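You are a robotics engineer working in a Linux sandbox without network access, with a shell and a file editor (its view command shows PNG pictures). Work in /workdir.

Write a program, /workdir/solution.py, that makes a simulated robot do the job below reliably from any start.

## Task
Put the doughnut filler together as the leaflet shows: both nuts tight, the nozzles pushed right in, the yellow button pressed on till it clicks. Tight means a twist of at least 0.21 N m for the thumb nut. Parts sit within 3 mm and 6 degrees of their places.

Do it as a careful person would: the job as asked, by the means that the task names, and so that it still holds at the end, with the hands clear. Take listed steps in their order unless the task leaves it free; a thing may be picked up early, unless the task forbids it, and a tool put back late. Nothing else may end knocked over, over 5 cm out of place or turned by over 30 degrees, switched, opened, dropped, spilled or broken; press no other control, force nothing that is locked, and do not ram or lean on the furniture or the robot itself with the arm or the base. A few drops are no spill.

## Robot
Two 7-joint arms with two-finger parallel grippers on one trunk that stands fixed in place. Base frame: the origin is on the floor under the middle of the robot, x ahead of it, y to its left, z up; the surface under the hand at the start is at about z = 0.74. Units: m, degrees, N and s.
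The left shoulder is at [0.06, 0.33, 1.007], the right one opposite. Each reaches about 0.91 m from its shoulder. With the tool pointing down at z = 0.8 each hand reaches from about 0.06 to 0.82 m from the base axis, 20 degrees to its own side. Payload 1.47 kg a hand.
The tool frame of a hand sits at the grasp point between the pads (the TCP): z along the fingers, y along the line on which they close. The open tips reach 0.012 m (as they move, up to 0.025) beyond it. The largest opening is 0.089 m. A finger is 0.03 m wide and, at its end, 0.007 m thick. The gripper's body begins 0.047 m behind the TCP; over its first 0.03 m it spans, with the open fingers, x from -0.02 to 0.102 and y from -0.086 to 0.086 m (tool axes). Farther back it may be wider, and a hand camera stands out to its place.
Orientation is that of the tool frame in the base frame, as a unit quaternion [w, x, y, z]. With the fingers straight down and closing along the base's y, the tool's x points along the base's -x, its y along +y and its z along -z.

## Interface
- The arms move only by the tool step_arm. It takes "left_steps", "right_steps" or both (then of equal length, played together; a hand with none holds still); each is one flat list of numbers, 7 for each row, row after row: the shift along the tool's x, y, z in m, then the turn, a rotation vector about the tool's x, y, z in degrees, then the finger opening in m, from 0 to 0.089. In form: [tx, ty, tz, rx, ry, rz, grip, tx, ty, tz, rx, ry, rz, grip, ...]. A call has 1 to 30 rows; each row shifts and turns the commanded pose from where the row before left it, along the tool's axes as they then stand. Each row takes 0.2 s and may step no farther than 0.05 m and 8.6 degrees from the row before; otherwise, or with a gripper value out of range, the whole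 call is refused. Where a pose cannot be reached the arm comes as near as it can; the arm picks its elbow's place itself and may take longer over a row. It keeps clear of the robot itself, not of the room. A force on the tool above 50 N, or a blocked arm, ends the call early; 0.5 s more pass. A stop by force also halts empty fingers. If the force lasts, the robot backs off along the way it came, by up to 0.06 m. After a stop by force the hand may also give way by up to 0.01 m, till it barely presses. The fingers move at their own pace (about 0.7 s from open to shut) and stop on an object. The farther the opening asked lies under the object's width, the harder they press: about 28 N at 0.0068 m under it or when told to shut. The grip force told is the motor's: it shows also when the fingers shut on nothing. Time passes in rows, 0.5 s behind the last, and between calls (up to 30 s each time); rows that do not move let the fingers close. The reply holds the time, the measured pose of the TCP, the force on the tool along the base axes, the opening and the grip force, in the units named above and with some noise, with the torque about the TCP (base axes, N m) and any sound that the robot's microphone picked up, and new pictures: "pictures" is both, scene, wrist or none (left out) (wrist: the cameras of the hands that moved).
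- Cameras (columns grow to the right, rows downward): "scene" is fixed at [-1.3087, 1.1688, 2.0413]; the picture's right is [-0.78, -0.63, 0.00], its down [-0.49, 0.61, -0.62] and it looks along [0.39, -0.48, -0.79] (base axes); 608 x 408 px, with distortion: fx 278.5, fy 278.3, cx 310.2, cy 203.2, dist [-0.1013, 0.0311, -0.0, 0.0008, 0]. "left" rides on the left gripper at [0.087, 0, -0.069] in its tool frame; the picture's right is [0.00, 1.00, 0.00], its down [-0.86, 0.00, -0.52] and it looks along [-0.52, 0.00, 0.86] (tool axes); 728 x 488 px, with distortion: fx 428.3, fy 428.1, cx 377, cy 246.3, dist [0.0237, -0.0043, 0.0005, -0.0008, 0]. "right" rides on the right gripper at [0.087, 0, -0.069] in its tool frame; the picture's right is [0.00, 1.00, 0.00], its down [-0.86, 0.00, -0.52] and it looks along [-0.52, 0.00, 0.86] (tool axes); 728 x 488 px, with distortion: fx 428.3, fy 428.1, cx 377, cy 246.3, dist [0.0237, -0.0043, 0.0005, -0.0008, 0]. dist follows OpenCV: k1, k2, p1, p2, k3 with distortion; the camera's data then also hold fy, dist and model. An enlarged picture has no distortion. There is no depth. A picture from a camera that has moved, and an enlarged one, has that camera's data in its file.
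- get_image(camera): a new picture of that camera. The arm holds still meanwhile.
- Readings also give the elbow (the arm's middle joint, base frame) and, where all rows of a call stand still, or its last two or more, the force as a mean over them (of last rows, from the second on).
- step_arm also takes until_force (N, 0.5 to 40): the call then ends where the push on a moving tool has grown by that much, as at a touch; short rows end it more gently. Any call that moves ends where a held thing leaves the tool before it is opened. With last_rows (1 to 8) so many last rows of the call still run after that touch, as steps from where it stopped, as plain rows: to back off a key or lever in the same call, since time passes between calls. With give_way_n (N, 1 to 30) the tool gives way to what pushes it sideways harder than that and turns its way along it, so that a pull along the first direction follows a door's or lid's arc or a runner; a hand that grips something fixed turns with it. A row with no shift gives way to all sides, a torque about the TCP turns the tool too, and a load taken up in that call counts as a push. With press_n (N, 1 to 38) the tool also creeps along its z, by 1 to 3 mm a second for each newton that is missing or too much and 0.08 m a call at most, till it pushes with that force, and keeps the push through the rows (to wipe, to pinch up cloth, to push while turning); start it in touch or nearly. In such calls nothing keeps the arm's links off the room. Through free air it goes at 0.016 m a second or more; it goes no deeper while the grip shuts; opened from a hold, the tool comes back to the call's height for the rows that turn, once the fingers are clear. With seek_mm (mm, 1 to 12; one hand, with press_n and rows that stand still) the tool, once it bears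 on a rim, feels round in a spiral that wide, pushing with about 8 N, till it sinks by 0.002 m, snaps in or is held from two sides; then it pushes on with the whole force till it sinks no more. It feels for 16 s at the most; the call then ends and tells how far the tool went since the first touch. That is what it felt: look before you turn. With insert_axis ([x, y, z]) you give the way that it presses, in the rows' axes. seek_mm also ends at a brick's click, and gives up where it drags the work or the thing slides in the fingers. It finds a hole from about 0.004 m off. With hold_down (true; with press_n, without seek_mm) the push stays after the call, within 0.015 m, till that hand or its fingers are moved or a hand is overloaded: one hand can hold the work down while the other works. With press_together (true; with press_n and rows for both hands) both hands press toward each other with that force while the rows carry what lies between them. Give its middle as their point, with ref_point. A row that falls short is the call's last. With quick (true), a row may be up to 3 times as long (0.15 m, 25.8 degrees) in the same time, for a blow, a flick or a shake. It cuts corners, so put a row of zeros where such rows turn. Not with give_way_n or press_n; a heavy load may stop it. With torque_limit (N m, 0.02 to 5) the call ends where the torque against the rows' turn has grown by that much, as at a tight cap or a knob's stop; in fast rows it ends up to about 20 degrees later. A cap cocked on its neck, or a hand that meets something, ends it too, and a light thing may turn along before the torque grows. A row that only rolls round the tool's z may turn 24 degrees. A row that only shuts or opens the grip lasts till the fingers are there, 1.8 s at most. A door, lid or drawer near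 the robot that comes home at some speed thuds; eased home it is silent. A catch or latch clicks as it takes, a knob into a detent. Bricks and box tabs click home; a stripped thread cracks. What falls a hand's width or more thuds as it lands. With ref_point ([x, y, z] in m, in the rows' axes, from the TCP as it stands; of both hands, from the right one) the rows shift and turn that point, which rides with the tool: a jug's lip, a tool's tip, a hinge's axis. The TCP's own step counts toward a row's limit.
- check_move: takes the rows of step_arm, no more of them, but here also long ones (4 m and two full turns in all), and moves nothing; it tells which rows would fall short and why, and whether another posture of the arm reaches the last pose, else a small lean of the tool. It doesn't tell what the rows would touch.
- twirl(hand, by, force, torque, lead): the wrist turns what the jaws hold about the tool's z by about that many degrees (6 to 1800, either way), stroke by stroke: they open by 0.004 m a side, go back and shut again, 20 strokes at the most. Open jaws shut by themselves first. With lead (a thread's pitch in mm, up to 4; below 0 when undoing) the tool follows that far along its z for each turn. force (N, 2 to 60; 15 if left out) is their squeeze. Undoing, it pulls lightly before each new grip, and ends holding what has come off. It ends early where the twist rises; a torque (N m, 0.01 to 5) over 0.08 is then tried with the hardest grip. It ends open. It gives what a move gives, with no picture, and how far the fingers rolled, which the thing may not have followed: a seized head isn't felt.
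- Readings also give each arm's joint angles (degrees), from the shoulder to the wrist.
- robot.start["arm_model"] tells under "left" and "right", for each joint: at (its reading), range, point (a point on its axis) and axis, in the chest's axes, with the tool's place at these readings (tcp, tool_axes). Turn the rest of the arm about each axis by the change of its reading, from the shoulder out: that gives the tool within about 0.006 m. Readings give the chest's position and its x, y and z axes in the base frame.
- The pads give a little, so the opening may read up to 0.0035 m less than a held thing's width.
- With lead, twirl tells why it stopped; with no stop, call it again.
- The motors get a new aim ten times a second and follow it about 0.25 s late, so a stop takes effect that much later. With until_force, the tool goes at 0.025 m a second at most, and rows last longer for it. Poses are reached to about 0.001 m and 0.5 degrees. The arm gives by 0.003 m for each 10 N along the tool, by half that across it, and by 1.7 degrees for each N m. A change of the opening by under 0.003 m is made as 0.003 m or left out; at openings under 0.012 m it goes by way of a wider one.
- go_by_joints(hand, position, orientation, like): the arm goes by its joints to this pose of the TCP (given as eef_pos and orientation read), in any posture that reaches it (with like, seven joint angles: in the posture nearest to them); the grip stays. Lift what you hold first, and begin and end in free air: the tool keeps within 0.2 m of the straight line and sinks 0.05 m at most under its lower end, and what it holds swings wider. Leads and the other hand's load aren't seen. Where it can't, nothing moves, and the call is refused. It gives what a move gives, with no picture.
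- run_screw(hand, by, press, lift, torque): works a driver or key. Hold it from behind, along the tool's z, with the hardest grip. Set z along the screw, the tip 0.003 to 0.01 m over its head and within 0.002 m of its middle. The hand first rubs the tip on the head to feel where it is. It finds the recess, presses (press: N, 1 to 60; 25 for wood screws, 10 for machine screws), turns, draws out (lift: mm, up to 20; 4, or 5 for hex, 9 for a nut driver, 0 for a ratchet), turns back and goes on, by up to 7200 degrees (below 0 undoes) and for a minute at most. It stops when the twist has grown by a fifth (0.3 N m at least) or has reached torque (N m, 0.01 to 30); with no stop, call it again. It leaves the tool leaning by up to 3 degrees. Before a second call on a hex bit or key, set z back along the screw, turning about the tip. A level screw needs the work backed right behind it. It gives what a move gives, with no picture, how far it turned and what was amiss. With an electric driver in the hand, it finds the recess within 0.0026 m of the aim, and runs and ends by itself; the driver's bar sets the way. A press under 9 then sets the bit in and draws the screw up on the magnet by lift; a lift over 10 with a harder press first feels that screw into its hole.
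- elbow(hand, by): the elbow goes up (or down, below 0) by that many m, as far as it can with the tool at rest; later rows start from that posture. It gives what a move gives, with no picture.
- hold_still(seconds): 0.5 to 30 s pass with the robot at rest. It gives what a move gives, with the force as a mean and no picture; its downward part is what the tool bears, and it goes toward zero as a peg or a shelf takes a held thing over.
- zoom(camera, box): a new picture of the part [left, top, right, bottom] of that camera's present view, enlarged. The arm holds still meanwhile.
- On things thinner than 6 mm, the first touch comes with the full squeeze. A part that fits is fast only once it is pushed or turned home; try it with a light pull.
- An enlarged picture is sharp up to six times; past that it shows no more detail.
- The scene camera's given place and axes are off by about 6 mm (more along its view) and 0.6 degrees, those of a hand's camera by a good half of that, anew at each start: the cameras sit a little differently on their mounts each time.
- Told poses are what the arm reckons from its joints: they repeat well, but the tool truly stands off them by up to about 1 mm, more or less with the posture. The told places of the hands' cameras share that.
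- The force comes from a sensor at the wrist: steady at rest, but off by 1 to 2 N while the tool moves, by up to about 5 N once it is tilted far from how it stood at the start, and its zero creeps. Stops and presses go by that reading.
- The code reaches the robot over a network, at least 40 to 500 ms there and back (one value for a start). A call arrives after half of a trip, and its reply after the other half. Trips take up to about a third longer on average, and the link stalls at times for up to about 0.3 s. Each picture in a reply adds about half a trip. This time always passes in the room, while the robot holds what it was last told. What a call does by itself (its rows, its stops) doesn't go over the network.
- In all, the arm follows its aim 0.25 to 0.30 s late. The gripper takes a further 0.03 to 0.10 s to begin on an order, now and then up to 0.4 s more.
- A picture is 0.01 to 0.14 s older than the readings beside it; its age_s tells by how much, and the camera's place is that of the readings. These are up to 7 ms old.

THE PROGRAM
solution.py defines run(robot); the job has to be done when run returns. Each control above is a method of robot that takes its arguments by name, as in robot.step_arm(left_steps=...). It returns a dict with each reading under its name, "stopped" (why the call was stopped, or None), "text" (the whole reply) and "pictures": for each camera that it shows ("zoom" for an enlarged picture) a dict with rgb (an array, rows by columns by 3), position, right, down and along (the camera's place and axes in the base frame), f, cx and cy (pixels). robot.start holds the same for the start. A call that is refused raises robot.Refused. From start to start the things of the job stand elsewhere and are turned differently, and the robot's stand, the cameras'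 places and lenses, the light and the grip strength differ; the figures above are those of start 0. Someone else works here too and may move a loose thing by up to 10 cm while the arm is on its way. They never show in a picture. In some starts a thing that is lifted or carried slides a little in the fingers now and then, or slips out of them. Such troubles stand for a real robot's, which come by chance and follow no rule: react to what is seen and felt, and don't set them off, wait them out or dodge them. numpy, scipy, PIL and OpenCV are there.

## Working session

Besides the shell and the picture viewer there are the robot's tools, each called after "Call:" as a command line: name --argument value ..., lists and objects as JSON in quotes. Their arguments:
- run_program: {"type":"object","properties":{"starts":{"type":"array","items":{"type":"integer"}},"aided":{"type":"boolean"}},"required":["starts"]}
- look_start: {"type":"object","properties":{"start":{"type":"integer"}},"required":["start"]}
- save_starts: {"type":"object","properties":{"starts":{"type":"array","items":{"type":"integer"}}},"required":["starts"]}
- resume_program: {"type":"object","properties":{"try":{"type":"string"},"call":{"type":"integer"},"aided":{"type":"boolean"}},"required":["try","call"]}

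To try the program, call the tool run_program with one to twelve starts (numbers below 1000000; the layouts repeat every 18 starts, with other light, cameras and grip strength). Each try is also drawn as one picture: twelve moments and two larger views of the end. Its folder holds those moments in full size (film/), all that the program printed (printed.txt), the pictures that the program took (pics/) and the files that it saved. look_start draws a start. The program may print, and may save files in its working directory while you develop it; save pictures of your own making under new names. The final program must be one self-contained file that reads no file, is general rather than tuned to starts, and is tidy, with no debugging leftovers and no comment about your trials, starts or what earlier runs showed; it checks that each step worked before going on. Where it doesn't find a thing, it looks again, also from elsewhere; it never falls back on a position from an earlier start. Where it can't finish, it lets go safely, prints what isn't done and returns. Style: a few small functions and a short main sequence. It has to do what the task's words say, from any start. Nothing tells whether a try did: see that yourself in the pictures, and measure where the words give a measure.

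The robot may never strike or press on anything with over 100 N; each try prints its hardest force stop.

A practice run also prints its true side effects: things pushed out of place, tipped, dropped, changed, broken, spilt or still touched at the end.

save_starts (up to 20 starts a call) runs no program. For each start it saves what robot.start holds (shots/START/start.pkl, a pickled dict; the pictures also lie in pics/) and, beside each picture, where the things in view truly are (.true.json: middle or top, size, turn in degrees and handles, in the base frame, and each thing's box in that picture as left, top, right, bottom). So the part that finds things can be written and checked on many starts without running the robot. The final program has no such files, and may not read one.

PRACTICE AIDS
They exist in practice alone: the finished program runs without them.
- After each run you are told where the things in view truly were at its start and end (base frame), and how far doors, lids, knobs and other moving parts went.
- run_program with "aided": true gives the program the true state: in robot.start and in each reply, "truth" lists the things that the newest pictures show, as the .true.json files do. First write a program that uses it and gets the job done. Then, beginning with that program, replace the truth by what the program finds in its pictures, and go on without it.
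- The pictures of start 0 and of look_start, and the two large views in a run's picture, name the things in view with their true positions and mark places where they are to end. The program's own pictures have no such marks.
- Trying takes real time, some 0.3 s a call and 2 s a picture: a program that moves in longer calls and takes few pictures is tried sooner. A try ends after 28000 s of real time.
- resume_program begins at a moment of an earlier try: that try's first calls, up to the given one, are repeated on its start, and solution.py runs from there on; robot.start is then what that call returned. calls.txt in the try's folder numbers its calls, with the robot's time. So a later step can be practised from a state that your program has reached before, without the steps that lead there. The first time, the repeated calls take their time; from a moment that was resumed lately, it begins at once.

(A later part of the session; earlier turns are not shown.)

Call:
run_program --starts '[4,5,8,9,10,11,13,14]'

```text
start 4: the program ran to its end; ended at 1748 s after 485 calls; force stops 0; side effects: none; picture: runs/017_start4/film.png
truly, at the start (base frame, m): doughnut filler base middle [0.606, 0.436, 0.804], turned 15.0 degrees; drip pan middle [0.515, 0.199, 0.772], turned -99.0 degrees; pump block middle [0.718, 0.713, 0.783], turned -94.0 degrees; red valve middle [0.498, 0.07, 0.775], turned -99.0 degrees; green sleeve middle [0.572, 0.059, 0.778], turned -99.0 degrees; gasket middle [0.531, 0.727, 0.771], turned -94.0 degrees; head plate middle [0.623, 0.72, 0.782], turned -94.0 degrees; custard hopper middle [0.727, 0.045, 0.817], turned -99.0 degrees; hopper lid middle [0.748, 0.183, 0.78], turned -99.0 degrees; plunger middle [0.639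, 0.099, 0.792], turned -99.0 degrees; filling nozzle middle [0.803, 0.777, 0.779], turned -4.0 degrees; filling nozzle middle [0.794, 0.649, 0.779], turned -4.0 degrees; thumb nut middle [0.598, 0.227, 0.77], turned -99.0 degrees; thumb nut middle [0.587, 0.153, 0.77], turned -99.0 degrees; plunger button middle [0.649, 0.178, 0.776], turned -99.0 degrees; drying board middle [0.634, 0.13, 0.751], turned -99.0 degrees
truly, at the end (base frame, m): doughnut filler base middle [0.606, 0.436, 0.804], turned 15.0 degrees; drip pan middle [0.616, 0.397, 0.778], turned -165.0 degrees; pump block middle [0.596, 0.474, 0.821], turned 15.0 degrees; green sleeve middle [0.634, 0.484, 0.842], turned 88.0 degrees; head plate middle [0.595, 0.474, 0.857], turned 15.0 degrees; custard hopper middle [0.562, 0.464, 0.924], turned 106.0 degrees; hopper lid middle [0.563, 0.463, 1.007], turned -180.0 degrees; plunger middle [0.635, 0.484, 0.874], turned 4.0 degrees; filling nozzle middle [0.804, 0.776, 0.779], turned -4.0 degrees; filling nozzle middle [0.579, 0.414, 0.812], turned 17.0 degrees; thumb nut middle [0.52, 0.455, 0.868], turned 99.0 degrees; thumb nut middle [0.671, 0.494, 0.868], turned -1.0 degrees; plunger button middle [0.635, 0.484, 0.925], turned 3.0 degrees
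7:16 cpu 373
[443 1657s] pick hopper left lean 0 view 143 q 0.45 moved [ 0.67  0.32  0.   -0.    0.    0.  ]
[446 1662s]   gripped 6.5 28.2 force [ 0.5 -0.1  0.6] off [-0.23 -0.06  0.15 -0.02  0.13  0.19]
[447 1663s]   held view 144 q 0.48 side [-0.    1.31 -0.    1.06  0.    0.  ] seen [ 0.2   0.11 -0.45  0.   -0.13  0.17]
[448 1665s]   lifted 6.5 force [ 0.4 -0.4 -1.9]
[450 1674s]   carried, roll -167 off 1.7 None [  9.   20.8 -30.8  70.6  10.3  91.2  71.1] (array([-16.92,  18.98,   4.39,  70.58,  -1.59,  90.65,  78.  ]), np.float64(0.006044954799290337))
[451 1676s]   aloft view 145 q 0.57 moved [-0.12 -0.1  -0.83  0.07  0.   -0.  ]
[451 1676s]   hold view 145 q 0.38 0.51 slid 0.8 [-0.16 -0.04 -0.31 -0.02 -0.11 -0.24]
[453 1679s]   machine view 146 q 0.52 moved [-0.12 -0.15 -0.98  0.02  0.   -0.  ]
[453 1679s]   host q 0.67 moved [ 1.27  0.15 -0.98  0.02  0.   -0.  ]
[453 1679s]   hold view 146 q 0.27 0.53 slid 0.9 [-0.17 -0.14 -0.56 -0.02 -0.14 -0.27]
[455 1685s]   lowered True short 1.0 off [ 0.25 -0.38 -1.04 -0.17  0.03 -0.03] [ 0.3 -0.3 -1.7] [0.08, -0.04, 0.01]
[458 1689s]   placed view 147 q 0.72 machine [-0.17  0.01  0.    0.  ] part [-0.55  0.48  2.44 -0.    0.22  0.25]
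[458 1689s] == lid 06:59:38 cpu 376
[462 1698s] pick lid left lean 0 view 148 q 0.32 moved [ 0.9  -1.38  0.   -0.    0.   -0.  ]
[465 1702s]   gripped 27.900000000000002 18.5 force [ 0.5 -0.3  0.5] off [-0.28 -0.22 -0.03 -0.06 -0.13  0.22]
[466 1704s]   held view 149 q 0.41 side [ 0.    0.65 -0.    0.04  0.   -0.  ] seen [ 0.72 -0.32 -1.72 -0.06 -0.42  0.04]
[467 1706s]   lifted 27.900000000000002 force [ 0.4 -0.3 -0.8]
[469 1714s]   carried, roll 110 off 1.4 None [ -19.     8.3    3.5   92.3   -0.6   79.  -105.5] (array([ -14.82,    8.61,   -1.17,   91.67,    0.11,   79.48, -106.  ]), np.float64(0.0003829951707876392))
[470 1715s]   aloft view 150 q 0.50 moved [-0.05  0.46  0.88 -0.02  0.    0.  ]
[470 1715s]   hold view 150 q 0.30 0.45 slid 0.5 [ 0.16 -0.43 -0.01 -0.08 -0.13  0.01]
[472 1718s]   machine view 151 q 0.50 moved [ 0.09  0.48  1.03 -0.01  0.    0.  ]
[472 1718s]   host q 0.57 moved [ 0.1   0.13  1.03 -0.01  0.    0.  ]
[472 1718s]   hold view 151 q 0.29 0.45 slid 0.7 [-0.25 -0.34  0.29 -0.06 -0.12  0.01]
[474 1722s]   lowered False short -1.7 off [ 0.21  0.65  1.68 -0.02 -0.03  0.1 ] [ 0.2 -0.1  0.1] [0.1, 0.06, 0.02]
[477 1726s]   placed view 152 q 0.70 machine [ 0.06  0.03 -0.   -0.01] part [-0.33  0.44 -0.36 -0.    0.14 -0.48]
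[477 1726s] == end 07:01:20 cpu 379

start 5: the program ran to its end; ended at 777 s after 212 calls; force stops 0; side effects: pump block on the floor; picture: runs/017_start5/film.png
truly, at the start (base frame, m): doughnut filler base middle [0.695, 0.076, 0.804], turned -104.0 degrees; drip pan middle [0.553, -0.184, 0.772], turned -91.0 degrees; pump block middle [0.748, 0.362, 0.783], turned -93.0 degrees; red valve middle [0.554, -0.314, 0.775], turned -91.0 degrees; green sleeve middle [0.629, -0.315, 0.778], turned -91.0 degrees; gasket middle [0.561, 0.372, 0.771], turned -93.0 degrees; head plate middle [0.653, 0.367, 0.782], turned -93.0 degrees; custard hopper middle [0.784, -0.307, 0.817], turned -91.0 degrees; hopper lid middle [0.786, -0.167, 0.78], turned -91.0 degrees; plunger middle [0.69, -0.266, 0.792], turned -91.0 degrees; filling nozzle middle [0.832, 0.428, 0.779], turned -3.0 degrees; filling nozzle middle [0.825, 0.3, 0.779], turned -3.0 degrees; thumb nut middle [0.631, -0.145, 0.77], turned -91.0 degrees; thumb nut middle [0.63, -0.22, 0.77], turned -91.0 degrees; plunger button middle [0.689, -0.186, 0.776], turned -91.0 degrees; drying board middle [0.68, -0.236, 0.751], turned -91.0 degrees
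truly, at the end (base frame, m): doughnut filler base middle [0.627, 0.088, 0.804], turned -104.0 degrees; drip pan middle [0.587, 0.098, 0.778], turned -104.0 degrees; green sleeve middle [0.629, -0.315, 0.778], turned -91.0 degrees; gasket middle [0.561, 0.372, 0.771], turned -93.0 degrees; head plate middle [0.653, 0.367, 0.782], turned -93.0 degrees; custard hopper middle [0.784, -0.307, 0.817], turned -91.0 degrees; hopper lid middle [0.786, -0.167, 0.78], turned -91.0 degrees; filling nozzle middle [0.826, 0.3, 0.779], turned -3.0 degrees; drying board middle [0.688, 0.365, 0.761], turned -93.0 degrees; drying board middle [0.68, -0.236, 0.751], turned -91.0 degrees
 0.09] -10.7
[183 636s]   find block [58, 59, 60] 0.56 0.00 [652.69 365.82 736.35 -92.97   0.08   0.08] -10.7
[183 636s]   find block [58, 59, 60] 0.55 0.00 [652.65 365.76 736.4   87.03  -0.11  -0.03] -10.7
[183 636s]   find block [58, 59, 60] 0.46 0.00 [672.09 114.52 758.57  75.06   1.05   3.  ] -12.8
[183 636s]   find block [58, 59, 60] 0.46 0.00 [ 672.9   111.59  757.73 -103.75    0.8    -1.78] -13.1
[183 636s]   find block [58, 59, 60] 0.44 0.00 [651.96 357.21 751.72 -92.63  -2.6   -1.33] -19.1
[191 673s]   find block [61, 62, 63] 0.37 0.00 [593.63  12.81 765.41 -14.02   0.7    5.53] -19.5
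[191 673s]   find block [61, 62, 63] 0.37 0.00 [ 653.26   14.24  758.75 -104.05   -0.51    4.  ] -11.9
[191 673s]   find block [61, 62, 63] 0.37 0.00 [651.73  10.64 758.79  76.     0.61  -3.17] -11.6
[191 673s]   find block [61, 62, 63] 0.34 0.00 [653.86  11.99 732.68  74.38  -1.29  10.31] -14.3
[191 673s]   find block [61, 62, 63] 0.31 0.00 [ 655.81   17.11  731.91 -105.51   -0.57   -8.89] -13.9
[191 673s]   find block [61, 62, 63] 0.30 0.00 [664.06  18.54 730.36  75.56  -1.67  -0.53] -12.6
[198 707s]   find block [64, 65, 66] 0.27 0.00 [ 827.35 -191.1   765.88  167.01    2.31    3.84] -20.7
[198 707s]   find block [64, 65, 66] 0.25 0.00 [ 762.02 -185.54  763.49   65.82    0.83    0.32] -21.0
[198 707s]   find block [64, 65, 66] 0.24 0.00 [ 754.72 -195.89  760.88   62.67   -4.78    2.29] -20.9
[198 707s]   find block [64, 65, 66] 0.24 0.00 [ 743.76 -209.36  748.25   63.92    3.11    4.37] -20.8
[198 707s]   find block [64, 65, 66] 0.23 0.00 [ 754.27 -194.    738.45   66.09    3.78   -1.04] -19.0
[198 707s]   find block [64, 65, 66] 0.22 0.00 [ 547.04 -327.37  721.62   -0.75   -0.45    4.82] -21.4
[206 744s]   find block [67, 68, 69] 0.60 0.00 [666.14  76.76 756.03  75.76  -0.09   0.76] -13.2
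[206 744s]   find block [67, 68, 69] 0.59 0.00 [ 665.92   76.77  755.97 -104.22    0.1    -1.03] -13.4
[206 744s]   find block [67, 68, 69] 0.51 0.00 [ 662.5    77.36  753.74 -104.17   -0.18   -5.6 ] -13.9
[206 744s]   find block [67, 68, 69] 0.48 0.00 [ 573.94   68.3   742.14 -104.      0.82    0.78] -17.2
[206 744s]   find block [67, 68, 69] 0.47 0.00 [593.04 130.62 730.84  75.86   0.3  -10.57] -14.8
[206 744s]   find block [67, 68, 69] 0.47 0.00 [573.99  68.27 742.21  76.    -0.81  -0.83] -17.3
block: the block was not found
[206 744s]   SETBACK [394.67 574.3  770.02 -72.3   13.49  24.7 ]
[206 744s] GAVE UP the block could not be dealt with
[206 744s] == end 06:08:57 cpu 369

start 8: the program ran to its end; ended at 2591 s after 714 calls; force stops 0; side effects: pump plunger on the floor; picture: runs/017_start8/film.png
truly, at the start (base frame, m): doughnut filler base middle [0.644, 0.091, 0.804], turned -48.0 degrees; drip pan middle [0.564, -0.162, 0.772], turned -90.0 degrees; pump block middle [0.752, 0.368, 0.783], turned -90.0 degrees; red valve middle [0.567, -0.292, 0.775], turned -90.0 degrees; green sleeve middle [0.642, -0.292, 0.778], turned -90.0 degrees; gasket middle [0.564, 0.368, 0.771], turned -90.0 degrees; head plate middle [0.656, 0.368, 0.782], turned -90.0 degrees; custard hopper middle [0.786, -0.419, 0.781], turned -124.0 degrees; hopper lid middle [0.797, -0.142, 0.78], turned -90.0 degrees; plunger middle [0.702, -0.242, 0.792], turned -90.0 degrees; filling nozzle middle [0.832, 0.437, 0.779], turned 0.0 degrees; filling nozzle middle [0.832, 0.309, 0.779], turned 0.0 degrees; thumb nut middle [0.642, -0.122, 0.77], turned -90.0 degrees; thumb nut middle [0.642, -0.197, 0.77], turned -90.0 degrees; plunger button middle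 [0.7, -0.162, 0.776], turned -90.0 degrees; drying board middle [0.692, 0.368, 0.761], turned -90.0 degrees
truly, at the end (base frame, m): doughnut filler base middle [0.618, 0.098, 0.804], turned -42.0 degrees; drip pan middle [0.592, 0.069, 0.778], turned -41.0 degrees; pump block middle [0.636, 0.115, 0.821], turned -29.0 degrees; green sleeve middle [0.672, 0.095, 0.842], turned -114.0 degrees; gasket middle [0.644, 0.128, 0.853], turned -42.0 degrees; head plate middle [0.644, 0.13, 0.867], turned -41.0 degrees; custard hopper middle [0.786, -0.419, 0.781], turned -124.0 degrees; hopper lid middle [0.797, -0.142, 0.78], turned -90.0 degrees; plunger middle [0.373, -0.222, 0.008], turned 109.0 degrees; filling nozzle middle [0.627, 0.046, 0.808], turned -32.0 degrees; filling nozzle middle [0.558, 0.072, 0.79], turned -53.0 degrees; thumb nut middle [0.586, 0.18, 0.87], turned -47.0 degrees; thumb nut middle [0.687, 0.08, 0.887], turned -67.0 degrees; plunger button middle [0.7, -0.162, 0.776], turned -90.0 degrees; drying board middle [0.692, -0.212, 0.751], turned -90.0 degrees; drying board middle [0.692, 0.368, 0.761], turned -90.0 degrees
.85  13.09  88.38 178.69] 15.0
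[696 2513s]   find plunger [196, 197, 198] 0.67 0.21 [630.13 605.61 749.79 120.45  86.76 178.78] -2.6
[696 2513s]   find plunger [196, 197, 198] 0.67 0.00 [605.68 623.32 763.57 -77.96  86.56   0.55] 15.0
[696 2513s]   find plunger [196, 197, 198] 0.67 0.00 [ 603.16  590.27  857.96 -156.34   88.49 -172.81] 15.0
[696 2513s]   find plunger [196, 197, 198] 0.65 0.00 [ 704.99  612.05  857.59   38.24   83.86 -179.83] 15.0
[696 2513s]   find plunger [196, 197, 198] 0.64 0.00 [632.07 555.44 848.24  -0.06   4.58   1.27] 15.0
[696 2513s]   find plunger [196, 197, 198] 0.64 0.24 [680.8  522.67 744.98  87.67  89.37 -32.9 ] -2.6
[696 2513s]   find plunger [196, 197, 198] 0.62 0.18 [580.97 543.57 750.77 165.28  86.   179.56] -2.7
[696 2513s]   find plunger [196, 197, 198] 0.60 0.00 [620.92 545.2  760.04  -0.13   4.83  -7.55] 15.0
[696 2513s]   find plunger [196, 197, 198] 0.48 0.17 [657.86 613.25 741.95   0.07   4.11   2.81] 1.3
[703 2537s]   find plunger [199, 200, 201] 0.63 0.00 [ 673.03  143.28  769.16  149.77   86.4  -168.53] -4.5
[703 2537s]   find plunger [199, 200, 201] 0.62 0.00 [638.62 180.78 851.53 -43.22  82.91  -1.88] 5.7
[703 2537s]   find plunger [199, 200, 201] 0.61 0.00 [655.73 158.7  768.54 -67.99  88.77 153.5 ] -10.8
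[703 2537s]   find plunger [199, 200, 201] 0.60 0.46 [671.48 151.91 856.96 -43.43  83.   177.88] -0.5
[703 2537s]   find plunger [199, 200, 201] 0.59 0.00 [ 580.68  223.64  742.89  176.31   89.58 -141.89] -8.2
[703 2537s]   find plunger [199, 200, 201] 0.58 0.00 [736.53  85.34 743.13 -66.84  89.26 154.33] -5.5
[703 2537s]   find plunger [199, 200, 201] 0.58 0.00 [661.35 153.69 767.94 106.32  89.55 -32.12] -9.5
[703 2537s]   find plunger [199, 200, 201] 0.55 0.00 [ 727.75   93.07  743.05   -6.08   89.16 -144.92] -6.2
[703 2537s]   find plunger [199, 200, 201] 0.55 0.00 [703.8  131.85 841.6  147.25  80.1    4.41] 4.9
[703 2537s]   find plunger [199, 200, 201] 0.47 0.00 [800.32 411.82 835.98  -0.37  -3.17   5.25] 15.0
[703 2537s]   find plunger [199, 200, 201] 0.38 0.00 [586.42 177.83 766.     0.     0.     0.  ] -16.3
[703 2537s]   find plunger [199, 200, 201] 0.30 0.00 [600.87 204.72 737.09  -0.29   2.84  -4.53] -12.9
[706 2574s] pick plunger left lean 90 view 202 q 0.05 moved [-0.43 -1.78  3.43  0.09 -0.    0.71]
plunger: the plunger is not where it was
[706 2574s]   SETBACK [671.48 151.91 856.96 -43.43  83.   177.88]
[708 2578s] GAVE UP the plunger could not be dealt with
[708 2578s] == end 07:57:37 cpu 776

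start 9: the program ran to its end; ended at 1800 s after 499 calls; force stops 0; side effects: none; picture: runs/017_start9/film.png
truly, at the start (base frame, m): doughnut filler base middle [0.536, 0.288, 0.804], turned -155.0 degrees; drip pan middle [0.45, 0.006, 0.772], turned -91.0 degrees; pump block middle [0.634, 0.569, 0.783], turned -91.0 degrees; red valve middle [0.451, -0.124, 0.775], turned -91.0 degrees; green sleeve middle [0.526, -0.126, 0.778], turned -91.0 degrees; gasket middle [0.446, 0.573, 0.771], turned -91.0 degrees; head plate middle [0.538, 0.571, 0.782], turned -91.0 degrees; custard hopper middle [0.681, -0.118, 0.817], turned -91.0 degrees; hopper lid middle [0.683, 0.021, 0.78], turned -91.0 degrees; plunger middle [0.587, -0.077, 0.792], turned -91.0 degrees; filling nozzle middle [0.715, 0.637, 0.779], turned -1.0 degrees; filling nozzle middle [0.713, 0.509, 0.779], turned -1.0 degrees; thumb nut middle [0.529, 0.044, 0.77], turned -91.0 degrees; thumb nut middle [0.528, -0.031, 0.77], turned -91.0 degrees; plunger button middle [0.586, 0.003, 0.776], turned -91.0 degrees; drying board middle [0.577, -0.047, 0.751], turned -91.0 degrees
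truly, at the end (base frame, m): doughnut filler base middle [0.536, 0.288, 0.804], turned -155.0 degrees; drip pan middle [0.519, 0.324, 0.778], turned 24.0 degrees; pump block middle [0.554, 0.251, 0.821], turned -155.0 degrees; green sleeve middle [0.517, 0.234, 0.842], turned 14.0 degrees; head plate middle [0.552, 0.251, 0.857], turned -155.0 degrees; custard hopper middle [0.584, 0.266, 0.924], turned 83.0 degrees; hopper lid middle [0.583, 0.266, 1.007], turned 131.0 degrees; filling nozzle middle [0.501, 0.286, 0.813], turned -154.0 degrees; filling nozzle middle [0.56, 0.313, 0.812], turned -154.0 degrees; thumb nut middle [0.512, 0.061, 0.777], turned -134.0 degrees; thumb nut middle [0.482, 0.219, 0.868], turned -111.0 degrees; plunger button middle [0.517, 0.234, 0.925], turned -107.0 degrees
2s] == hopper 06:54:30 cpu 410
[456 1703s] pick hopper left lean 15 view 142 q 0.50 moved [ 0.35 -0.15  0.   -0.   -0.    0.  ]
[459 1709s]   gripped 6.8 27.8 force [ 1.6  0.3 -0.5] off [ 0.19  0.31  0.08  0.13 -0.17 -0.12]
[460 1710s]   held view 143 q 0.39 side [-0.    1.41  0.   -1.69 -0.    0.  ] seen [ 1.79  0.15 -0.6  -0.01 -0.09  0.07]
[461 1712s]   lifted 6.8 force [ 1.7 -0.3 -2.6]
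[463 1722s]   carried, roll -149 off 0.3 None [ 24.6  32.5 -25.3  51.   13.4 113.8  -1.9] (array([ 12.15,  31.16,  -2.27,  50.74,   2.84, 113.2 ,   4.  ]), np.float64(0.2671593861904824))
[464 1723s]   aloft view 144 q 0.53 moved [-0.22  0.39  0.33 -0.1   0.    0.  ]
[464 1723s]   hold view 144 q 0.41 0.47 slid 0.4 [-0.21  0.11  0.1  -0.03 -0.04  0.04]
[466 1727s]   machine view 145 q 0.56 moved [-0.06  0.47  0.28 -0.09  0.    0.  ]
[466 1727s]   host q 0.75 moved [0.12 0.39 0.28 0.06 0.   0.  ]
[466 1727s]   hold view 145 q 0.26 0.50 slid 0.6 [-0.32  0.47 -0.01 -0.05 -0.03  0.06]
[468 1732s]   lowered False short -0.2 off [-0.54  0.09  0.36 -0.07  0.11  0.16] [ 1.5 -0.5  0.8] [0.04, 0.35, 0.05]
[471 1737s]   placed view 146 q 0.65 machine [ 0.29  0.    0.   -0.02] part [ 0.35 -0.42  0.52 -0.   -0.1   0.21]
[471 1737s] == lid 06:56:50 cpu 413
[475 1746s] pick lid left lean 0 view 147 q 0.41 moved [-0.34  0.16  0.   -0.   -0.   -0.  ]
[478 1752s]   gripped 27.599999999999998 22.0 force [ 1.7 -0.5 -0.6] off [ 0.16  0.2  -0.13  0.06  0.16  0.02]
[479 1754s]   held view 148 q 0.42 side [-0.01  1.01 -0.    0.36 -0.   -0.  ] seen [ 0.45 -0.24 -2.01 -0.   -0.06  0.08]
[480 1756s]   lifted 27.599999999999998 force [ 1.7 -0.6 -1.4]
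[483 1768s]   carried, roll -201 off 1.3 None [ 36.3  11.  -32.9  90.5   6.   80.3 118.1] (array([ 10.33,   9.66,  -3.65,  90.  ,   0.49,  80.47, 122.  ]), np.float64(0.0037637987694284056))
[484 1769s]   aloft view 149 q 0.49 moved [-0.11  0.04  0.02  0.18  0.    0.  ]
[484 1769s]   hold view 149 q 0.13 0.32 slid 0.9 [ 0.15 -0.44  0.15 -0.   -0.58  0.23]
[486 1772s]   machine view 150 q 0.48 moved [ 0.11  0.18  0.11  0.22  0.   -0.  ]
[486 1772s]   host q 0.54 moved [ 0.52  0.33  0.11  0.22  0.   -0.  ]
[486 1772s]   hold view 150 q 0.13 0.34 slid 0.9 [ 0.41 -0.57 -0.36 -0.01 -0.07  0.2 ]
[488 1777s]   lowered False short -1.1 off [ 0.26 -1.29  1.14 -0.16 -0.1  -0.12] [ 2.  -0.9 -1.3] [0.15, 0.26, 0.04]
[491 1781s]   placed view 151 q 0.62 machine [-0.05  0.21 -0.   -0.04] part [ 0.09  0.69 -0.85  0.    0.61  0.15]
[491 1781s] == end 06:58:46 cpu 417

start 10: the program ran to its end; ended at 320 s after 140 calls; force stops 0; side effects: none; picture: runs/017_start10/film.png
truly, at the start (base frame, m): doughnut filler base middle [0.636, -0.009, 0.804], turned -79.0 degrees; drip pan middle [0.553, -0.294, 0.772], turned -77.0 degrees; pump block middle [0.724, 0.277, 0.783], turned -91.0 degrees; red valve middle [0.584, -0.42, 0.775], turned -77.0 degrees; green sleeve middle [0.657, -0.404, 0.778], turned -77.0 degrees; gasket middle [0.536, 0.279, 0.771], turned -91.0 degrees; head plate middle [0.628, 0.278, 0.782], turned -91.0 degrees; custard hopper middle [0.747, -0.452, 0.813], turned 91.0 degrees; hopper lid middle [0.776, -0.224, 0.78], turned -77.0 degrees; plunger middle [0.705, -0.342, 0.792], turned -77.0 degrees; filling nozzle middle [0.805, 0.345, 0.779], turned -1.0 degrees; filling nozzle middle [0.803, 0.217, 0.779], turned -1.0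 degrees; thumb nut middle [0.62, -0.238, 0.77], turned -77.0 degrees; thumb nut middle [0.637, -0.311, 0.77], turned -77.0 degrees; plunger button middle [0.686, -0.265, 0.776], turned -77.0 degrees; drying board middle [0.689, -0.315, 0.751], turned -77.0 degrees
truly, at the end (base frame, m): doughnut filler base middle [0.636, -0.009, 0.804], turned -79.0 degrees; drip pan middle [0.597, -0.017, 0.778], turned -79.0 degrees; pump block middle [0.676, -0.002, 0.821], turned -79.0 degrees; red valve middle [0.669, 0.032, 0.839], turned -33.0 degrees; gasket middle [0.536, 0.279, 0.771], turned -91.0 degrees; head plate middle [0.628, 0.278, 0.782], turned -91.0 degrees; custard hopper middle [0.747, -0.452, 0.813], turned 91.0 degrees; hopper lid middle [0.776, -0.224, 0.78], turned -77.0 degrees; filling nozzle middle [0.806, 0.345, 0.779], turned -1.0 degrees; filling nozzle middle [0.804, 0.217, 0.779], turned -1.0 degrees; plunger button middle [0.686, -0.265, 0.776], turned -77.0 degrees; drying board middle [0.664, 0.278, 0.761], turned -91.0 degrees; drying board middle [0.689, -0.315, 0.751], turned -77.0 degrees
2   0.09  -0.24] [-0.5  0.6 -6.2] [0.01, 0.03, 0.02]
[81 210s]   sought [' first touch: [-0.0005, 0.0006, -0.0534]'] ): it sank and bears again, or is held from two sides; the commanded pose is now th []
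[81 210s]   after seek True short 0.5 off [-0.02 -0.39 -0.53  0.1   0.31  0.23] [-0.2  0.6 -3.7] [-0.17, -0.02, -0.02]
[84 214s]   placed view 27 q 0.71 machine [-0.45 -0.11 -0.    0.15] part [ 0.57  0.23  0.54  0.03 -0.06 -0.78]
[84 214s] == valve 05:47:57 cpu 47
[89 228s] pick valve right lean 15 view 28 q 0.76 moved [-0.09  0.27  0.   -0.   -0.    0.  ]
[92 232s]   gripped 12.0 20.6 force [-0.1 -0.1 -0.6] off [ 0.58 -0.16  0.06  0.04 -0.02  0.09]
[93 233s]   held view 29 q 0.25 side [-0.   -0.01 -0.   -0.17 -0.   -0.  ] seen [-0.32 -0.12 -0.43  0.02  0.33  0.03]
[94 235s]   lifted 12.0 force [ 0.   0.  -0.7]
[96 242s]   carried, roll -9 off 0.9 None [  7.3  45.4  39.3  67.  -32.6  62.1  19.5] (array([32.99, 39.39, -3.12, 68.28,  1.14, 57.43,  4.  ]), np.float64(0.003056585686230398))
[97 242s]   aloft view 30 q 0.77 moved [ 0.43  0.48  0.88 -0.16 -0.    0.  ]
[97 242s]   hold view 30 q 0.32 0.36 slid 0.6 [ 0.49 -0.22 -0.32  0.03 -0.41  0.02]
[99 245s]   machine view 31 q 0.72 moved [ 0.41  0.33  1.05 -0.15 -0.    0.  ]
[99 245s]   host q 0.80 moved [ 0.48  0.31  1.05 -0.12 -0.    0.  ]
[99 245s]   hold view 31 q 0.24 0.38 slid 0.5 [ 0.12 -0.22 -0.39  0.03 -0.18  0.04]
[101 249s]   lowered False short -0.6 off [ 0.51 -0.15  0.76 -0.22  0.07  0.15] [ 0.5 -0.3  1.5] [0.03, -0.02, 0.0]
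[104 252s]   placed view 32 q 0.70 machine [ 0.03  0.02 -0.    0.01] part [-0.1   0.42  1.28  0.   -0.06 -0.98]
[104 252s] == sleeve 05:49:35 cpu 52
[108 258s] pick sleeve right lean 0 view 33 q 0.30 moved [-0.58 -0.12  0.   -0.    0.    0.  ]
sleeve: the sleeve is not where it was
[108 258s]   SETBACK [ 657.3  -404.26  762.    -77.49   -0.      0.  ]
[117 274s]   find: still there [ 0.08  0.17  0.   -0.   -0.    0.  ]
[120 281s] pick sleeve right lean 0 view 37 q 0.26 moved [-0.49 -0.46  0.   -0.   -0.    0.  ]
sleeve: the sleeve is not where it was
[120 281s]   SETBACK [ 657.48 -404.3   762.    -77.49   -0.      0.  ]
[129 297s]   find: still there [-0.1   0.07  0.   -0.    0.    0.  ]
[132 304s] pick sleeve right lean 0 view 41 q 0.29 moved [-0.4  -0.27  0.    0.    0.    0.  ]
sleeve: the sleeve is not where it was
[132 304s]   SETBACK [ 657.53 -404.19  762.    -77.49   -0.      0.  ]
[134 306s] GAVE UP the sleeve could not be dealt with
[134 306s] == end 05:51:30 cpu 54

start 11: the program ran to its end; ended at 1354 s after 421 calls; force stops 0; side effects: none; picture: runs/017_start11/film.png
truly, at the start (base frame, m): doughnut filler base middle [0.399, 0.001, 0.804], turned 3.0 degrees; drip pan middle [0.323, -0.238, 0.772], turned -97.0 degrees; pump block middle [0.537, 0.262, 0.783], turned -84.0 degrees; green sleeve middle [0.384, -0.376, 0.778], turned -97.0 degrees; gasket middle [0.35, 0.241, 0.771], turned -84.0 degrees; head plate middle [0.442, 0.251, 0.782], turned -84.0 degrees; custard hopper middle [0.539, -0.386, 0.817], turned -97.0 degrees; hopper lid middle [0.557, -0.247, 0.78], turned -97.0 degrees; plunger middle [0.45, -0.334, 0.792], turned -97.0 degrees; filling nozzle middle [0.609, 0.34, 0.779], turned 6.0 degrees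; filling nozzle middle [0.623, 0.213, 0.779], turned 6.0 degrees; thumb nut middle [0.405, -0.208, 0.77], turned -97.0 degrees; thumb nut middle [0.396, -0.282, 0.77], turned -97.0 degrees; plunger button middle [0.458, -0.255, 0.776], turned -97.0 degrees; drying board middle [0.444, -0.303, 0.751], turned -97.0 degrees; drying board middle [0.478, 0.255, 0.761], turned -84.0 degrees
truly, at the end (base frame, m): doughnut filler base middle [0.399, 0.001, 0.804], turned 3.0 degrees; drip pan middle [0.4, -0.04, 0.778], turned -177.0 degrees; pump block middle [0.397, 0.041, 0.821], turned 3.0 degrees; green sleeve middle [0.437, 0.044, 0.842], turned 78.0 degrees; head plate middle [0.397, 0.042, 0.857], turned 3.0 degrees; custard hopper middle [0.363, 0.039, 0.924], turned -112.0 degrees; hopper lid middle [0.363, 0.04, 1.007], turned 101.0 degrees; plunger middle [0.437, 0.044, 0.874], turned -117.0 degrees; filling nozzle middle [0.431, -0.011, 0.812], turned 3.0 degrees; filling nozzle middle [0.367, -0.014, 0.812], turned 3.0 degrees; thumb nut middle [0.319, 0.037, 0.868], turned 161.0 degrees; thumb nut middle [0.475, 0.045, 0.868], turned -15.0 degrees; plunger button middle [0.437, 0.044, 0.925], turned -133.0 degrees; drying board middle [0.444, -0.303, 0.751], turned -97.0 degrees
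truly, parts that move: cream mailer left front ear turns from 90 (shut) to 0 (open) degrees: -0 at the start, -0 to -0 on the way, -0 at the end; cream mailer front wall turns from 90 (shut) to 0 (open) degrees: 0 at the start, 0 to 0 on the way, 0 at the end
.73,  99.89,  -0.88,  84.46,  28.  ]), np.float64(0.04525884215693848))
[383 1250s]   aloft view 111 q 0.57 moved [ 0.48 -0.04 -0.47 -0.05 -0.    0.  ]
[383 1250s]   hold view 111 q 0.27 0.57 slid 0.8 [ 0.4  -0.21  0.05 -0.    0.01 -0.31]
[385 1253s]   machine view 112 q 0.56 moved [ 0.32 -0.07 -1.24 -0.04  0.    0.  ]
[385 1253s]   host q 0.55 moved [-0.15  0.55 -1.24  0.27  0.    0.  ]
[385 1253s]   hold view 112 q 0.41 0.58 slid 0.5 [-0.09 -0.35 -0.15 -0.01  0.03 -0.31]
[387 1257s]   lowered True short 16.9 off [  0.2    0.95 -16.87   0.33  -0.01  -0.02] [-0.4 -0.2 -1.4] [-0.01, -0.06, 0.0]
[388 1275s]   sought ['he first touch: [-0.002, 0.0003, 0.0002]']  []
[388 1275s]   after seek False short 2.1 off [-0.89 -1.01 -2.06 -3.51  0.78 -0.18] [ 2.7 -4.8  9.8] [-0.14, -0.2, -0.08]
[389 1276s]   lowered True short 2.0 off [-0.8  -0.66 -1.96 -3.51  0.78 -0.18] [-0.2 -0.2 -1.8] [0.01, -0.12, -0.03]
[390 1294s]   sought [' first touch: [0.0025, -0.0033, -0.0017]']  []
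[390 1294s]   after seek False short -0.2 off [ 1.18  4.04  0.23 -6.08  2.17  0.78] [1.1 3.1 5.2] [0.41, -0.14, -0.13]
[393 1297s]   placed view 113 q 0.75 machine [ 0.1  -0.04  0.    0.02] part [ 0.31  0.44  2.8  -0.    0.11 -0.15]
[393 1297s] == lid 06:45:34 cpu 241
[397 1306s] pick lid right lean 0 view 114 q 0.41 moved [-0.58  1.08  0.    0.   -0.   -0.  ]
[400 1310s]   gripped 27.599999999999998 27.1 force [-0.4  0.2  0.3] off [ 0.45  0.07 -0.73 -0.11  0.26  0.  ]
[401 1311s]   held view 115 q 0.44 side [-0.    0.14 -0.    0.03 -0.    0.  ] seen [ 0.66 -0.04 -2.52  0.01  0.01  0.01]
[402 1313s]   lifted 27.599999999999998 force [-0.4 -0.2 -0.5]
[404 1322s]   carried, roll -154 off 0.5 None [ 31.3   1.2  20.1 100.8  -0.3  77.6 -18. ] (array([ 41.12,   1.35,  10.22, 100.5 ,  -0.16,  77.92, -18.  ]), np.float64(0.02901231473395523))
[405 1323s]   aloft view 116 q 0.44 moved [-0.24  0.97  0.72 -0.33  0.   -0.  ]
[405 1323s]   hold view 116 q 0.15 0.40 slid 1.1 [ 0.07  0.    1.07 -0.   -0.06  0.01]
[407 1325s]   machine view 117 q 0.44 moved [-0.24  0.89  0.86 -0.34 -0.   -0.  ]
[407 1325s]   host q 0.54 moved [ 1.2   1.58  0.86 -0.34 -0.   -0.  ]
[407 1325s]   hold view 117 q 0.13 0.41 slid 1.3 [ 0.08 -0.12  1.26  0.02 -0.12  0.  ]
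[409 1329s]   lowered False short 0.0 off [ 0.1   0.28 -0.    0.22  0.06  0.06] [-0.9 -0.6  2.1] [0.02, -0.08, -0.02]
[412 1332s]   placed view 118 q 0.60 machine [ 0.14 -0.07  0.    0.03] part [ 0.2  -0.43  0.52 -0.    0.46  0.14]
[412 1332s] == end 06:46:55 cpu 245

start 13: the program ran to its end; ended at 991 s after 342 calls; force stops 0; side effects: none; picture: runs/017_start13/film.png
truly, at the start (base frame, m): doughnut filler base middle [0.451, -0.006, 0.804], turned -89.0 degrees; drip pan middle [0.289, -0.245, 0.772], turned -91.0 degrees; pump block middle [0.56, 0.329, 0.783], turned -91.0 degrees; green sleeve middle [0.364, -0.376, 0.778], turned -91.0 degrees; gasket middle [0.372, 0.332, 0.771], turned -91.0 degrees; head plate middle [0.464, 0.331, 0.782], turned -91.0 degrees; custard hopper middle [0.519, -0.37, 0.817], turned -91.0 degrees; hopper lid middle [0.522, -0.23, 0.78], turned -91.0 degrees; plunger middle [0.425, -0.328, 0.792], turned -91.0 degrees; filling nozzle middle [0.641, 0.398, 0.779], turned -1.0 degrees; filling nozzle middle [0.639, 0.27, 0.779], turned -1.0 degrees; thumb nut middle [0.367, -0.206, 0.77], turned -91.0 degrees; thumb nut middle [0.366, -0.281, 0.77], turned -91.0 degrees; plunger button middle [0.425, -0.248, 0.776], turned -91.0 degrees; drying board middle [0.415, -0.298, 0.751], turned -91.0 degrees; drying board middle [0.5, 0.33, 0.761], turned -91.0 degrees
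truly, at the end (base frame, m): doughnut filler base middle [0.451, -0.006, 0.804], turned -89.0 degrees; drip pan middle [0.41, -0.006, 0.778], turned -89.0 degrees; pump block middle [0.491, -0.005, 0.821], turned -89.0 degrees; red valve middle [0.49, 0.028, 0.839], turned -14.0 degrees; green sleeve middle [0.491, -0.045, 0.842], turned 104.0 degrees; gasket middle [0.49, -0.004, 0.843], turned -89.0 degrees; head plate middle [0.49, -0.005, 0.857], turned -89.0 degrees; custard hopper middle [0.489, 0.029, 0.924], turned 46.0 degrees; hopper lid middle [0.489, 0.029, 1.007], turned -29.0 degrees; plunger middle [0.492, -0.045, 0.874], turned -74.0 degrees; filling nozzle middle [0.438, -0.038, 0.812], turned -88.0 degrees; filling nozzle middle [0.436, 0.025, 0.812], turned -88.0 degrees; thumb nut middle [0.489, 0.073, 0.868], turned -180.0 degrees; thumb nut middle [0.492, -0.083, 0.868], turned -29.0 degrees; plunger button middle [0.492, -0.045, 0.926], turned -74.0 degrees; checked napkin middle [0.392, 0.583, 0.758], its own corners [[0.468, 0.646, 0.741], [0.397, 0.59, 0.741], [0.441, 0.477, 0.741], [0.281, 0.631, 0.741]], 29% lying open
-0.09  0.02]
[295 903s] == hopper 06:30:38 cpu 76
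[300 915s] pick hopper right lean 0 view 78 q 0.52 moved [ 0.15  0.25  0.   -0.   -0.   -0.  ]
[303 919s]   gripped 6.0 27.4 force [-0.6 -0.1 -0.3] off [ 0.16 -0.01 -0.25 -0.02  0.01  0.26]
[304 920s]   held view 79 q 0.47 side [-0.    0.51 -0.   -1.16 -0.    0.  ] seen [ 0.17  0.25  0.45 -0.   -0.33  0.4 ]
[305 923s]   lifted 6.0 force [ 0.  -0.2 -2.6]
[307 930s]   carried, roll -84 off 0.9 None [  23.4   25.8   31.    64.   -13.    93.6 -143.6] (array([  41.43,   23.35,    3.93,   64.15,   -1.78,   92.68, -150.  ]), np.float64(0.0051681044259668405))
[308 931s]   aloft view 80 q 0.49 moved [ 0.64 -0.34 -0.53  0.05  0.   -0.  ]
[308 931s]   hold view 80 q 0.45 0.51 slid 1.3 [ 0.22  0.32 -0.64 -0.01  0.18 -0.27]
[310 934s]   machine view 81 q 0.47 moved [ 0.7  -0.26 -0.28  0.03  0.   -0.  ]
[310 934s]   host q 0.81 moved [ 0.85 -0.27 -0.28  0.05  0.   -0.  ]
[310 934s]   hold view 81 q 0.37 0.51 slid 1.4 [ 0.38  0.2  -0.48  0.02  0.23 -0.26]
[312 939s]   lowered False short 0.3 off [-0.65  0.12 -0.29 -0.17 -0.21  0.  ] [-0.6 -0.3  0.9] [0.03, 0.03, -0.03]
[315 942s]   placed view 82 q 0.72 machine [ 0.33 -0.04 -0.   -0.12] part [ 0.01  0.14  0.51  0.    0.21 -0.08]
[315 942s] == lid 06:32:27 cpu 79
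[319 951s] pick lid right lean 0 view 83 q 0.43 moved [ 0.5  -0.25  0.    0.    0.   -0.  ]
[322 955s]   gripped 27.599999999999998 19.4 force [-0.5 -0.7  0. ] off [-0.6  -0.24  0.77  0.13 -0.11  0.01]
[323 956s]   held view 84 q 0.38 side [-0.   -0.52 -0.   -0.06  0.    0.  ] seen [ 0.61  0.03 -1.56  0.   -0.43  0.02]
[324 958s]   lifted 27.599999999999998 force [-0.5 -0.5 -1.3]
[326 964s]   carried, roll -34 off 0.8 None [  8.2  20.3  40.2  81.  -13.1  83.6 -27.7] (array([ 39.15,  16.45,   0.85,  81.14,  -0.3 ,  82.51, -36.  ]), np.float64(0.00022717489668268515))
[327 964s]   aloft view 85 q 0.50 moved [-0.06 -0.01 -0.42  0.17  0.    0.  ]
[327 964s]   hold view 85 q 0.29 0.35 slid 0.4 [-0.14  0.21  0.13  0.   -0.16 -0.01]
[329 967s]   machine view 86 q 0.49 moved [-0.14  0.07 -0.93  0.09  0.    0.  ]
[329 967s]   host q 0.52 moved [-0.11  0.02 -0.93  0.09  0.    0.  ]
[329 967s]   hold view 86 q 0.34 0.37 slid 0.2 [-0.1   0.14  0.14  0.    0.04 -0.  ]
[331 971s]   lowered False short -0.8 off [ 0.4  -0.27  0.78 -0.09  0.02  0.06] [-0.5 -0.5  0.2] [0.17, -0.04, 0.0]
[334 974s]   placed view 87 q 0.61 machine [-0.12 -0.38  0.   -0.23] part [-0.01  0.53  0.31 -0.   -0.04 -0.71]
[334 974s] == end 06:33:49 cpu 82

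start 14: the program ran to its end; ended at 1570 s after 434 calls; force stops 0; side effects: none; picture: runs/017_start14/film.png
truly, at the start (base frame, m): doughnut filler base middle [0.545, 0.025, 0.804], turned -29.0 degrees; drip pan middle [0.41, -0.213, 0.772], turned -89.0 degrees; pump block middle [0.624, 0.312, 0.783], turned -93.0 degrees; red valve middle [0.416, -0.343, 0.775], turned -89.0 degrees; green sleeve middle [0.491, -0.341, 0.778], turned -89.0 degrees; gasket middle [0.436, 0.321, 0.771], turned -93.0 degrees; head plate middle [0.528, 0.317, 0.782], turned -93.0 degrees; custard hopper middle [0.657, -0.461, 0.781], turned 177.0 degrees; hopper lid middle [0.642, -0.188, 0.78], turned -89.0 degrees; plunger middle [0.55, -0.29, 0.792], turned -89.0 degrees; filling nozzle middle [0.707, 0.378, 0.779], turned -3.0 degrees; filling nozzle middle [0.701, 0.25, 0.779], turned -3.0 degrees; thumb nut middle [0.487, -0.171, 0.77], turned -89.0 degrees; thumb nut middle [0.489, -0.246, 0.77], turned -89.0 degrees; plunger button middle [0.546, -0.21, 0.776], turned -89.0 degrees; drying board middle [0.539, -0.26, 0.751], turned -89.0 degrees
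truly, at the end (base frame, m): doughnut filler base middle [0.545, 0.025, 0.804], turned -29.0 degrees; drip pan middle [0.525, -0.009, 0.778], turned -29.0 degrees; pump block middle [0.565, 0.06, 0.821], turned -29.0 degrees; green sleeve middle [0.599, 0.041, 0.842], turned -119.0 degrees; head plate middle [0.563, 0.06, 0.857], turned -29.0 degrees; custard hopper middle [0.534, 0.076, 0.924], turned -88.0 degrees; hopper lid middle [0.535, 0.076, 1.007], turned -80.0 degrees; plunger middle [0.6, 0.041, 0.874], turned 47.0 degrees; filling nozzle middle [0.567, -0.003, 0.812], turned -28.0 degrees; filling nozzle middle [0.511, 0.028, 0.812], turned -28.0 degrees; thumb nut middle [0.495, 0.097, 0.868], turned -43.0 degrees; thumb nut middle [0.632, 0.023, 0.868], turned -50.0 degrees; plunger button middle [0.6, 0.041, 0.925], turned -25.0 degrees; drying board middle [0.539, -0.26, 0.751], turned -89.0 degrees
truly, parts that move: cream mailer front wall turns from 90 (shut) to 0 (open) degrees: 0 at the start, 0 to 0 on the way, 0 at the end
s]   hold view 116 q 0.36 0.84 slid 0.9 [-0.38 -0.26  0.1   0.07  0.1   0.22]
[398 1451s]   lowered True short 17.7 off [  7.98  -0.31 -15.77   0.04   0.1    0.  ] [-1.2 -0.9 -2.7] [0.09, -0.26, 0.01]
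[399 1468s]   sought ['first touch: [-0.0002, -0.0046, -0.0036]']  []
[399 1468s]   after seek False short 13.9 off [  4.76   4.4  -13.13  -2.85   1.01   1.93] [ 1.3 -1.5  5.7] [0.46, -0.36, -0.09]
[400 1470s]   lowered True short 15.4 off [  5.08   4.16 -14.66  -2.87   0.37   2.25] [-1.2 -0.7  0.4] [0.24, -0.13, 0.01]
[401 1487s]   sought [' first touch: [0.0045, -0.0012, -0.0013]']  []
[401 1487s]   after seek False short 14.2 off [  7.09   8.07 -12.22  -5.5    0.5    3.64] [-1.6  0.   3.2] [0.48, -0.18, 0.0]
[402 1488s]   lowered True short 14.1 off [  7.14   8.48 -12.07  -5.43   0.3    3.81] [-1.8 -0.6  0.4] [0.28, -0.11, 0.03]
[403 1504s]   sought [' first touch: [-0.0006, 0.0049, -0.0148]'] d): it sank and bears again, or is held from two sides; the commanded pose is now t []
[403 1504s]   after seek True short -0.3 off [ 1.52  3.75  1.21 -9.68 -0.97  4.26] [-1.9  0.1 -2.7] [0.21, -0.18, 0.0]
[406 1508s]   placed view 117 q 0.85 machine [ 0.05  0.11  0.   -0.07] part [-0.18 -0.35  0.92 -0.   -0.18  0.54]
[406 1508s] == lid 06:57:27 cpu 290
[410 1517s] pick lid right lean 0 view 118 q 0.33 moved [ 0.47 -0.55  0.    0.    0.    0.  ]
[413 1522s]   gripped 27.599999999999998 27.3 force [-1.1 -1.2 -1. ] off [ 0.01 -0.06  0.47 -0.03 -0.08  0.14]
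[414 1524s]   held view 119 q 0.39 side [-0.   -0.24 -0.   -0.02  0.    0.  ] seen [ 0.47  0.15 -2.32  0.03 -0.36 -0.17]
[415 1526s]   lifted 27.599999999999998 force [-0.7 -1.2 -1.5]
[417 1532s]   carried, roll 18 off 0.7 None [34.1 31.5 10.8 59.1 -5.6 90.1  2.3] (array([38.93, 30.96,  2.56, 59.53, -1.17, 89.62,  0.  ]), np.float64(0.0022035861136302623))
[418 1534s]   aloft view 120 q 0.41 moved [ 0.26 -0.36  0.03  0.09  0.    0.  ]
[418 1534s]   hold view 120 q 0.30 0.40 slid 0.5 [-0.08  0.29  0.14  0.05 -0.13 -0.03]
[420 1537s]   machine view 121 q 0.41 moved [ 0.35 -0.3   0.17  0.11  0.    0.  ]
[420 1537s]   host q 0.67 moved [ 0.35 -0.43  0.17  0.11  0.    0.  ]
[420 1537s]   hold view 121 q 0.37 0.41 slid 0.4 [-0.12  0.17  0.08  0.03 -0.16  0.02]
[422 1541s]   lowered False short -1.9 off [-0.12  0.1   1.9   0.28 -0.14 -0.06] [-0.7 -1.3 -1.6] [0.22, -0.13, 0.0]
[425 1545s]   placed view 122 q 0.64 machine [-0.34  0.21  0.    0.1 ] part [ 0.67  0.52 -0.87  0.   -0.34 -0.38]
[425 1545s] == end 06:59:01 cpu 294
```

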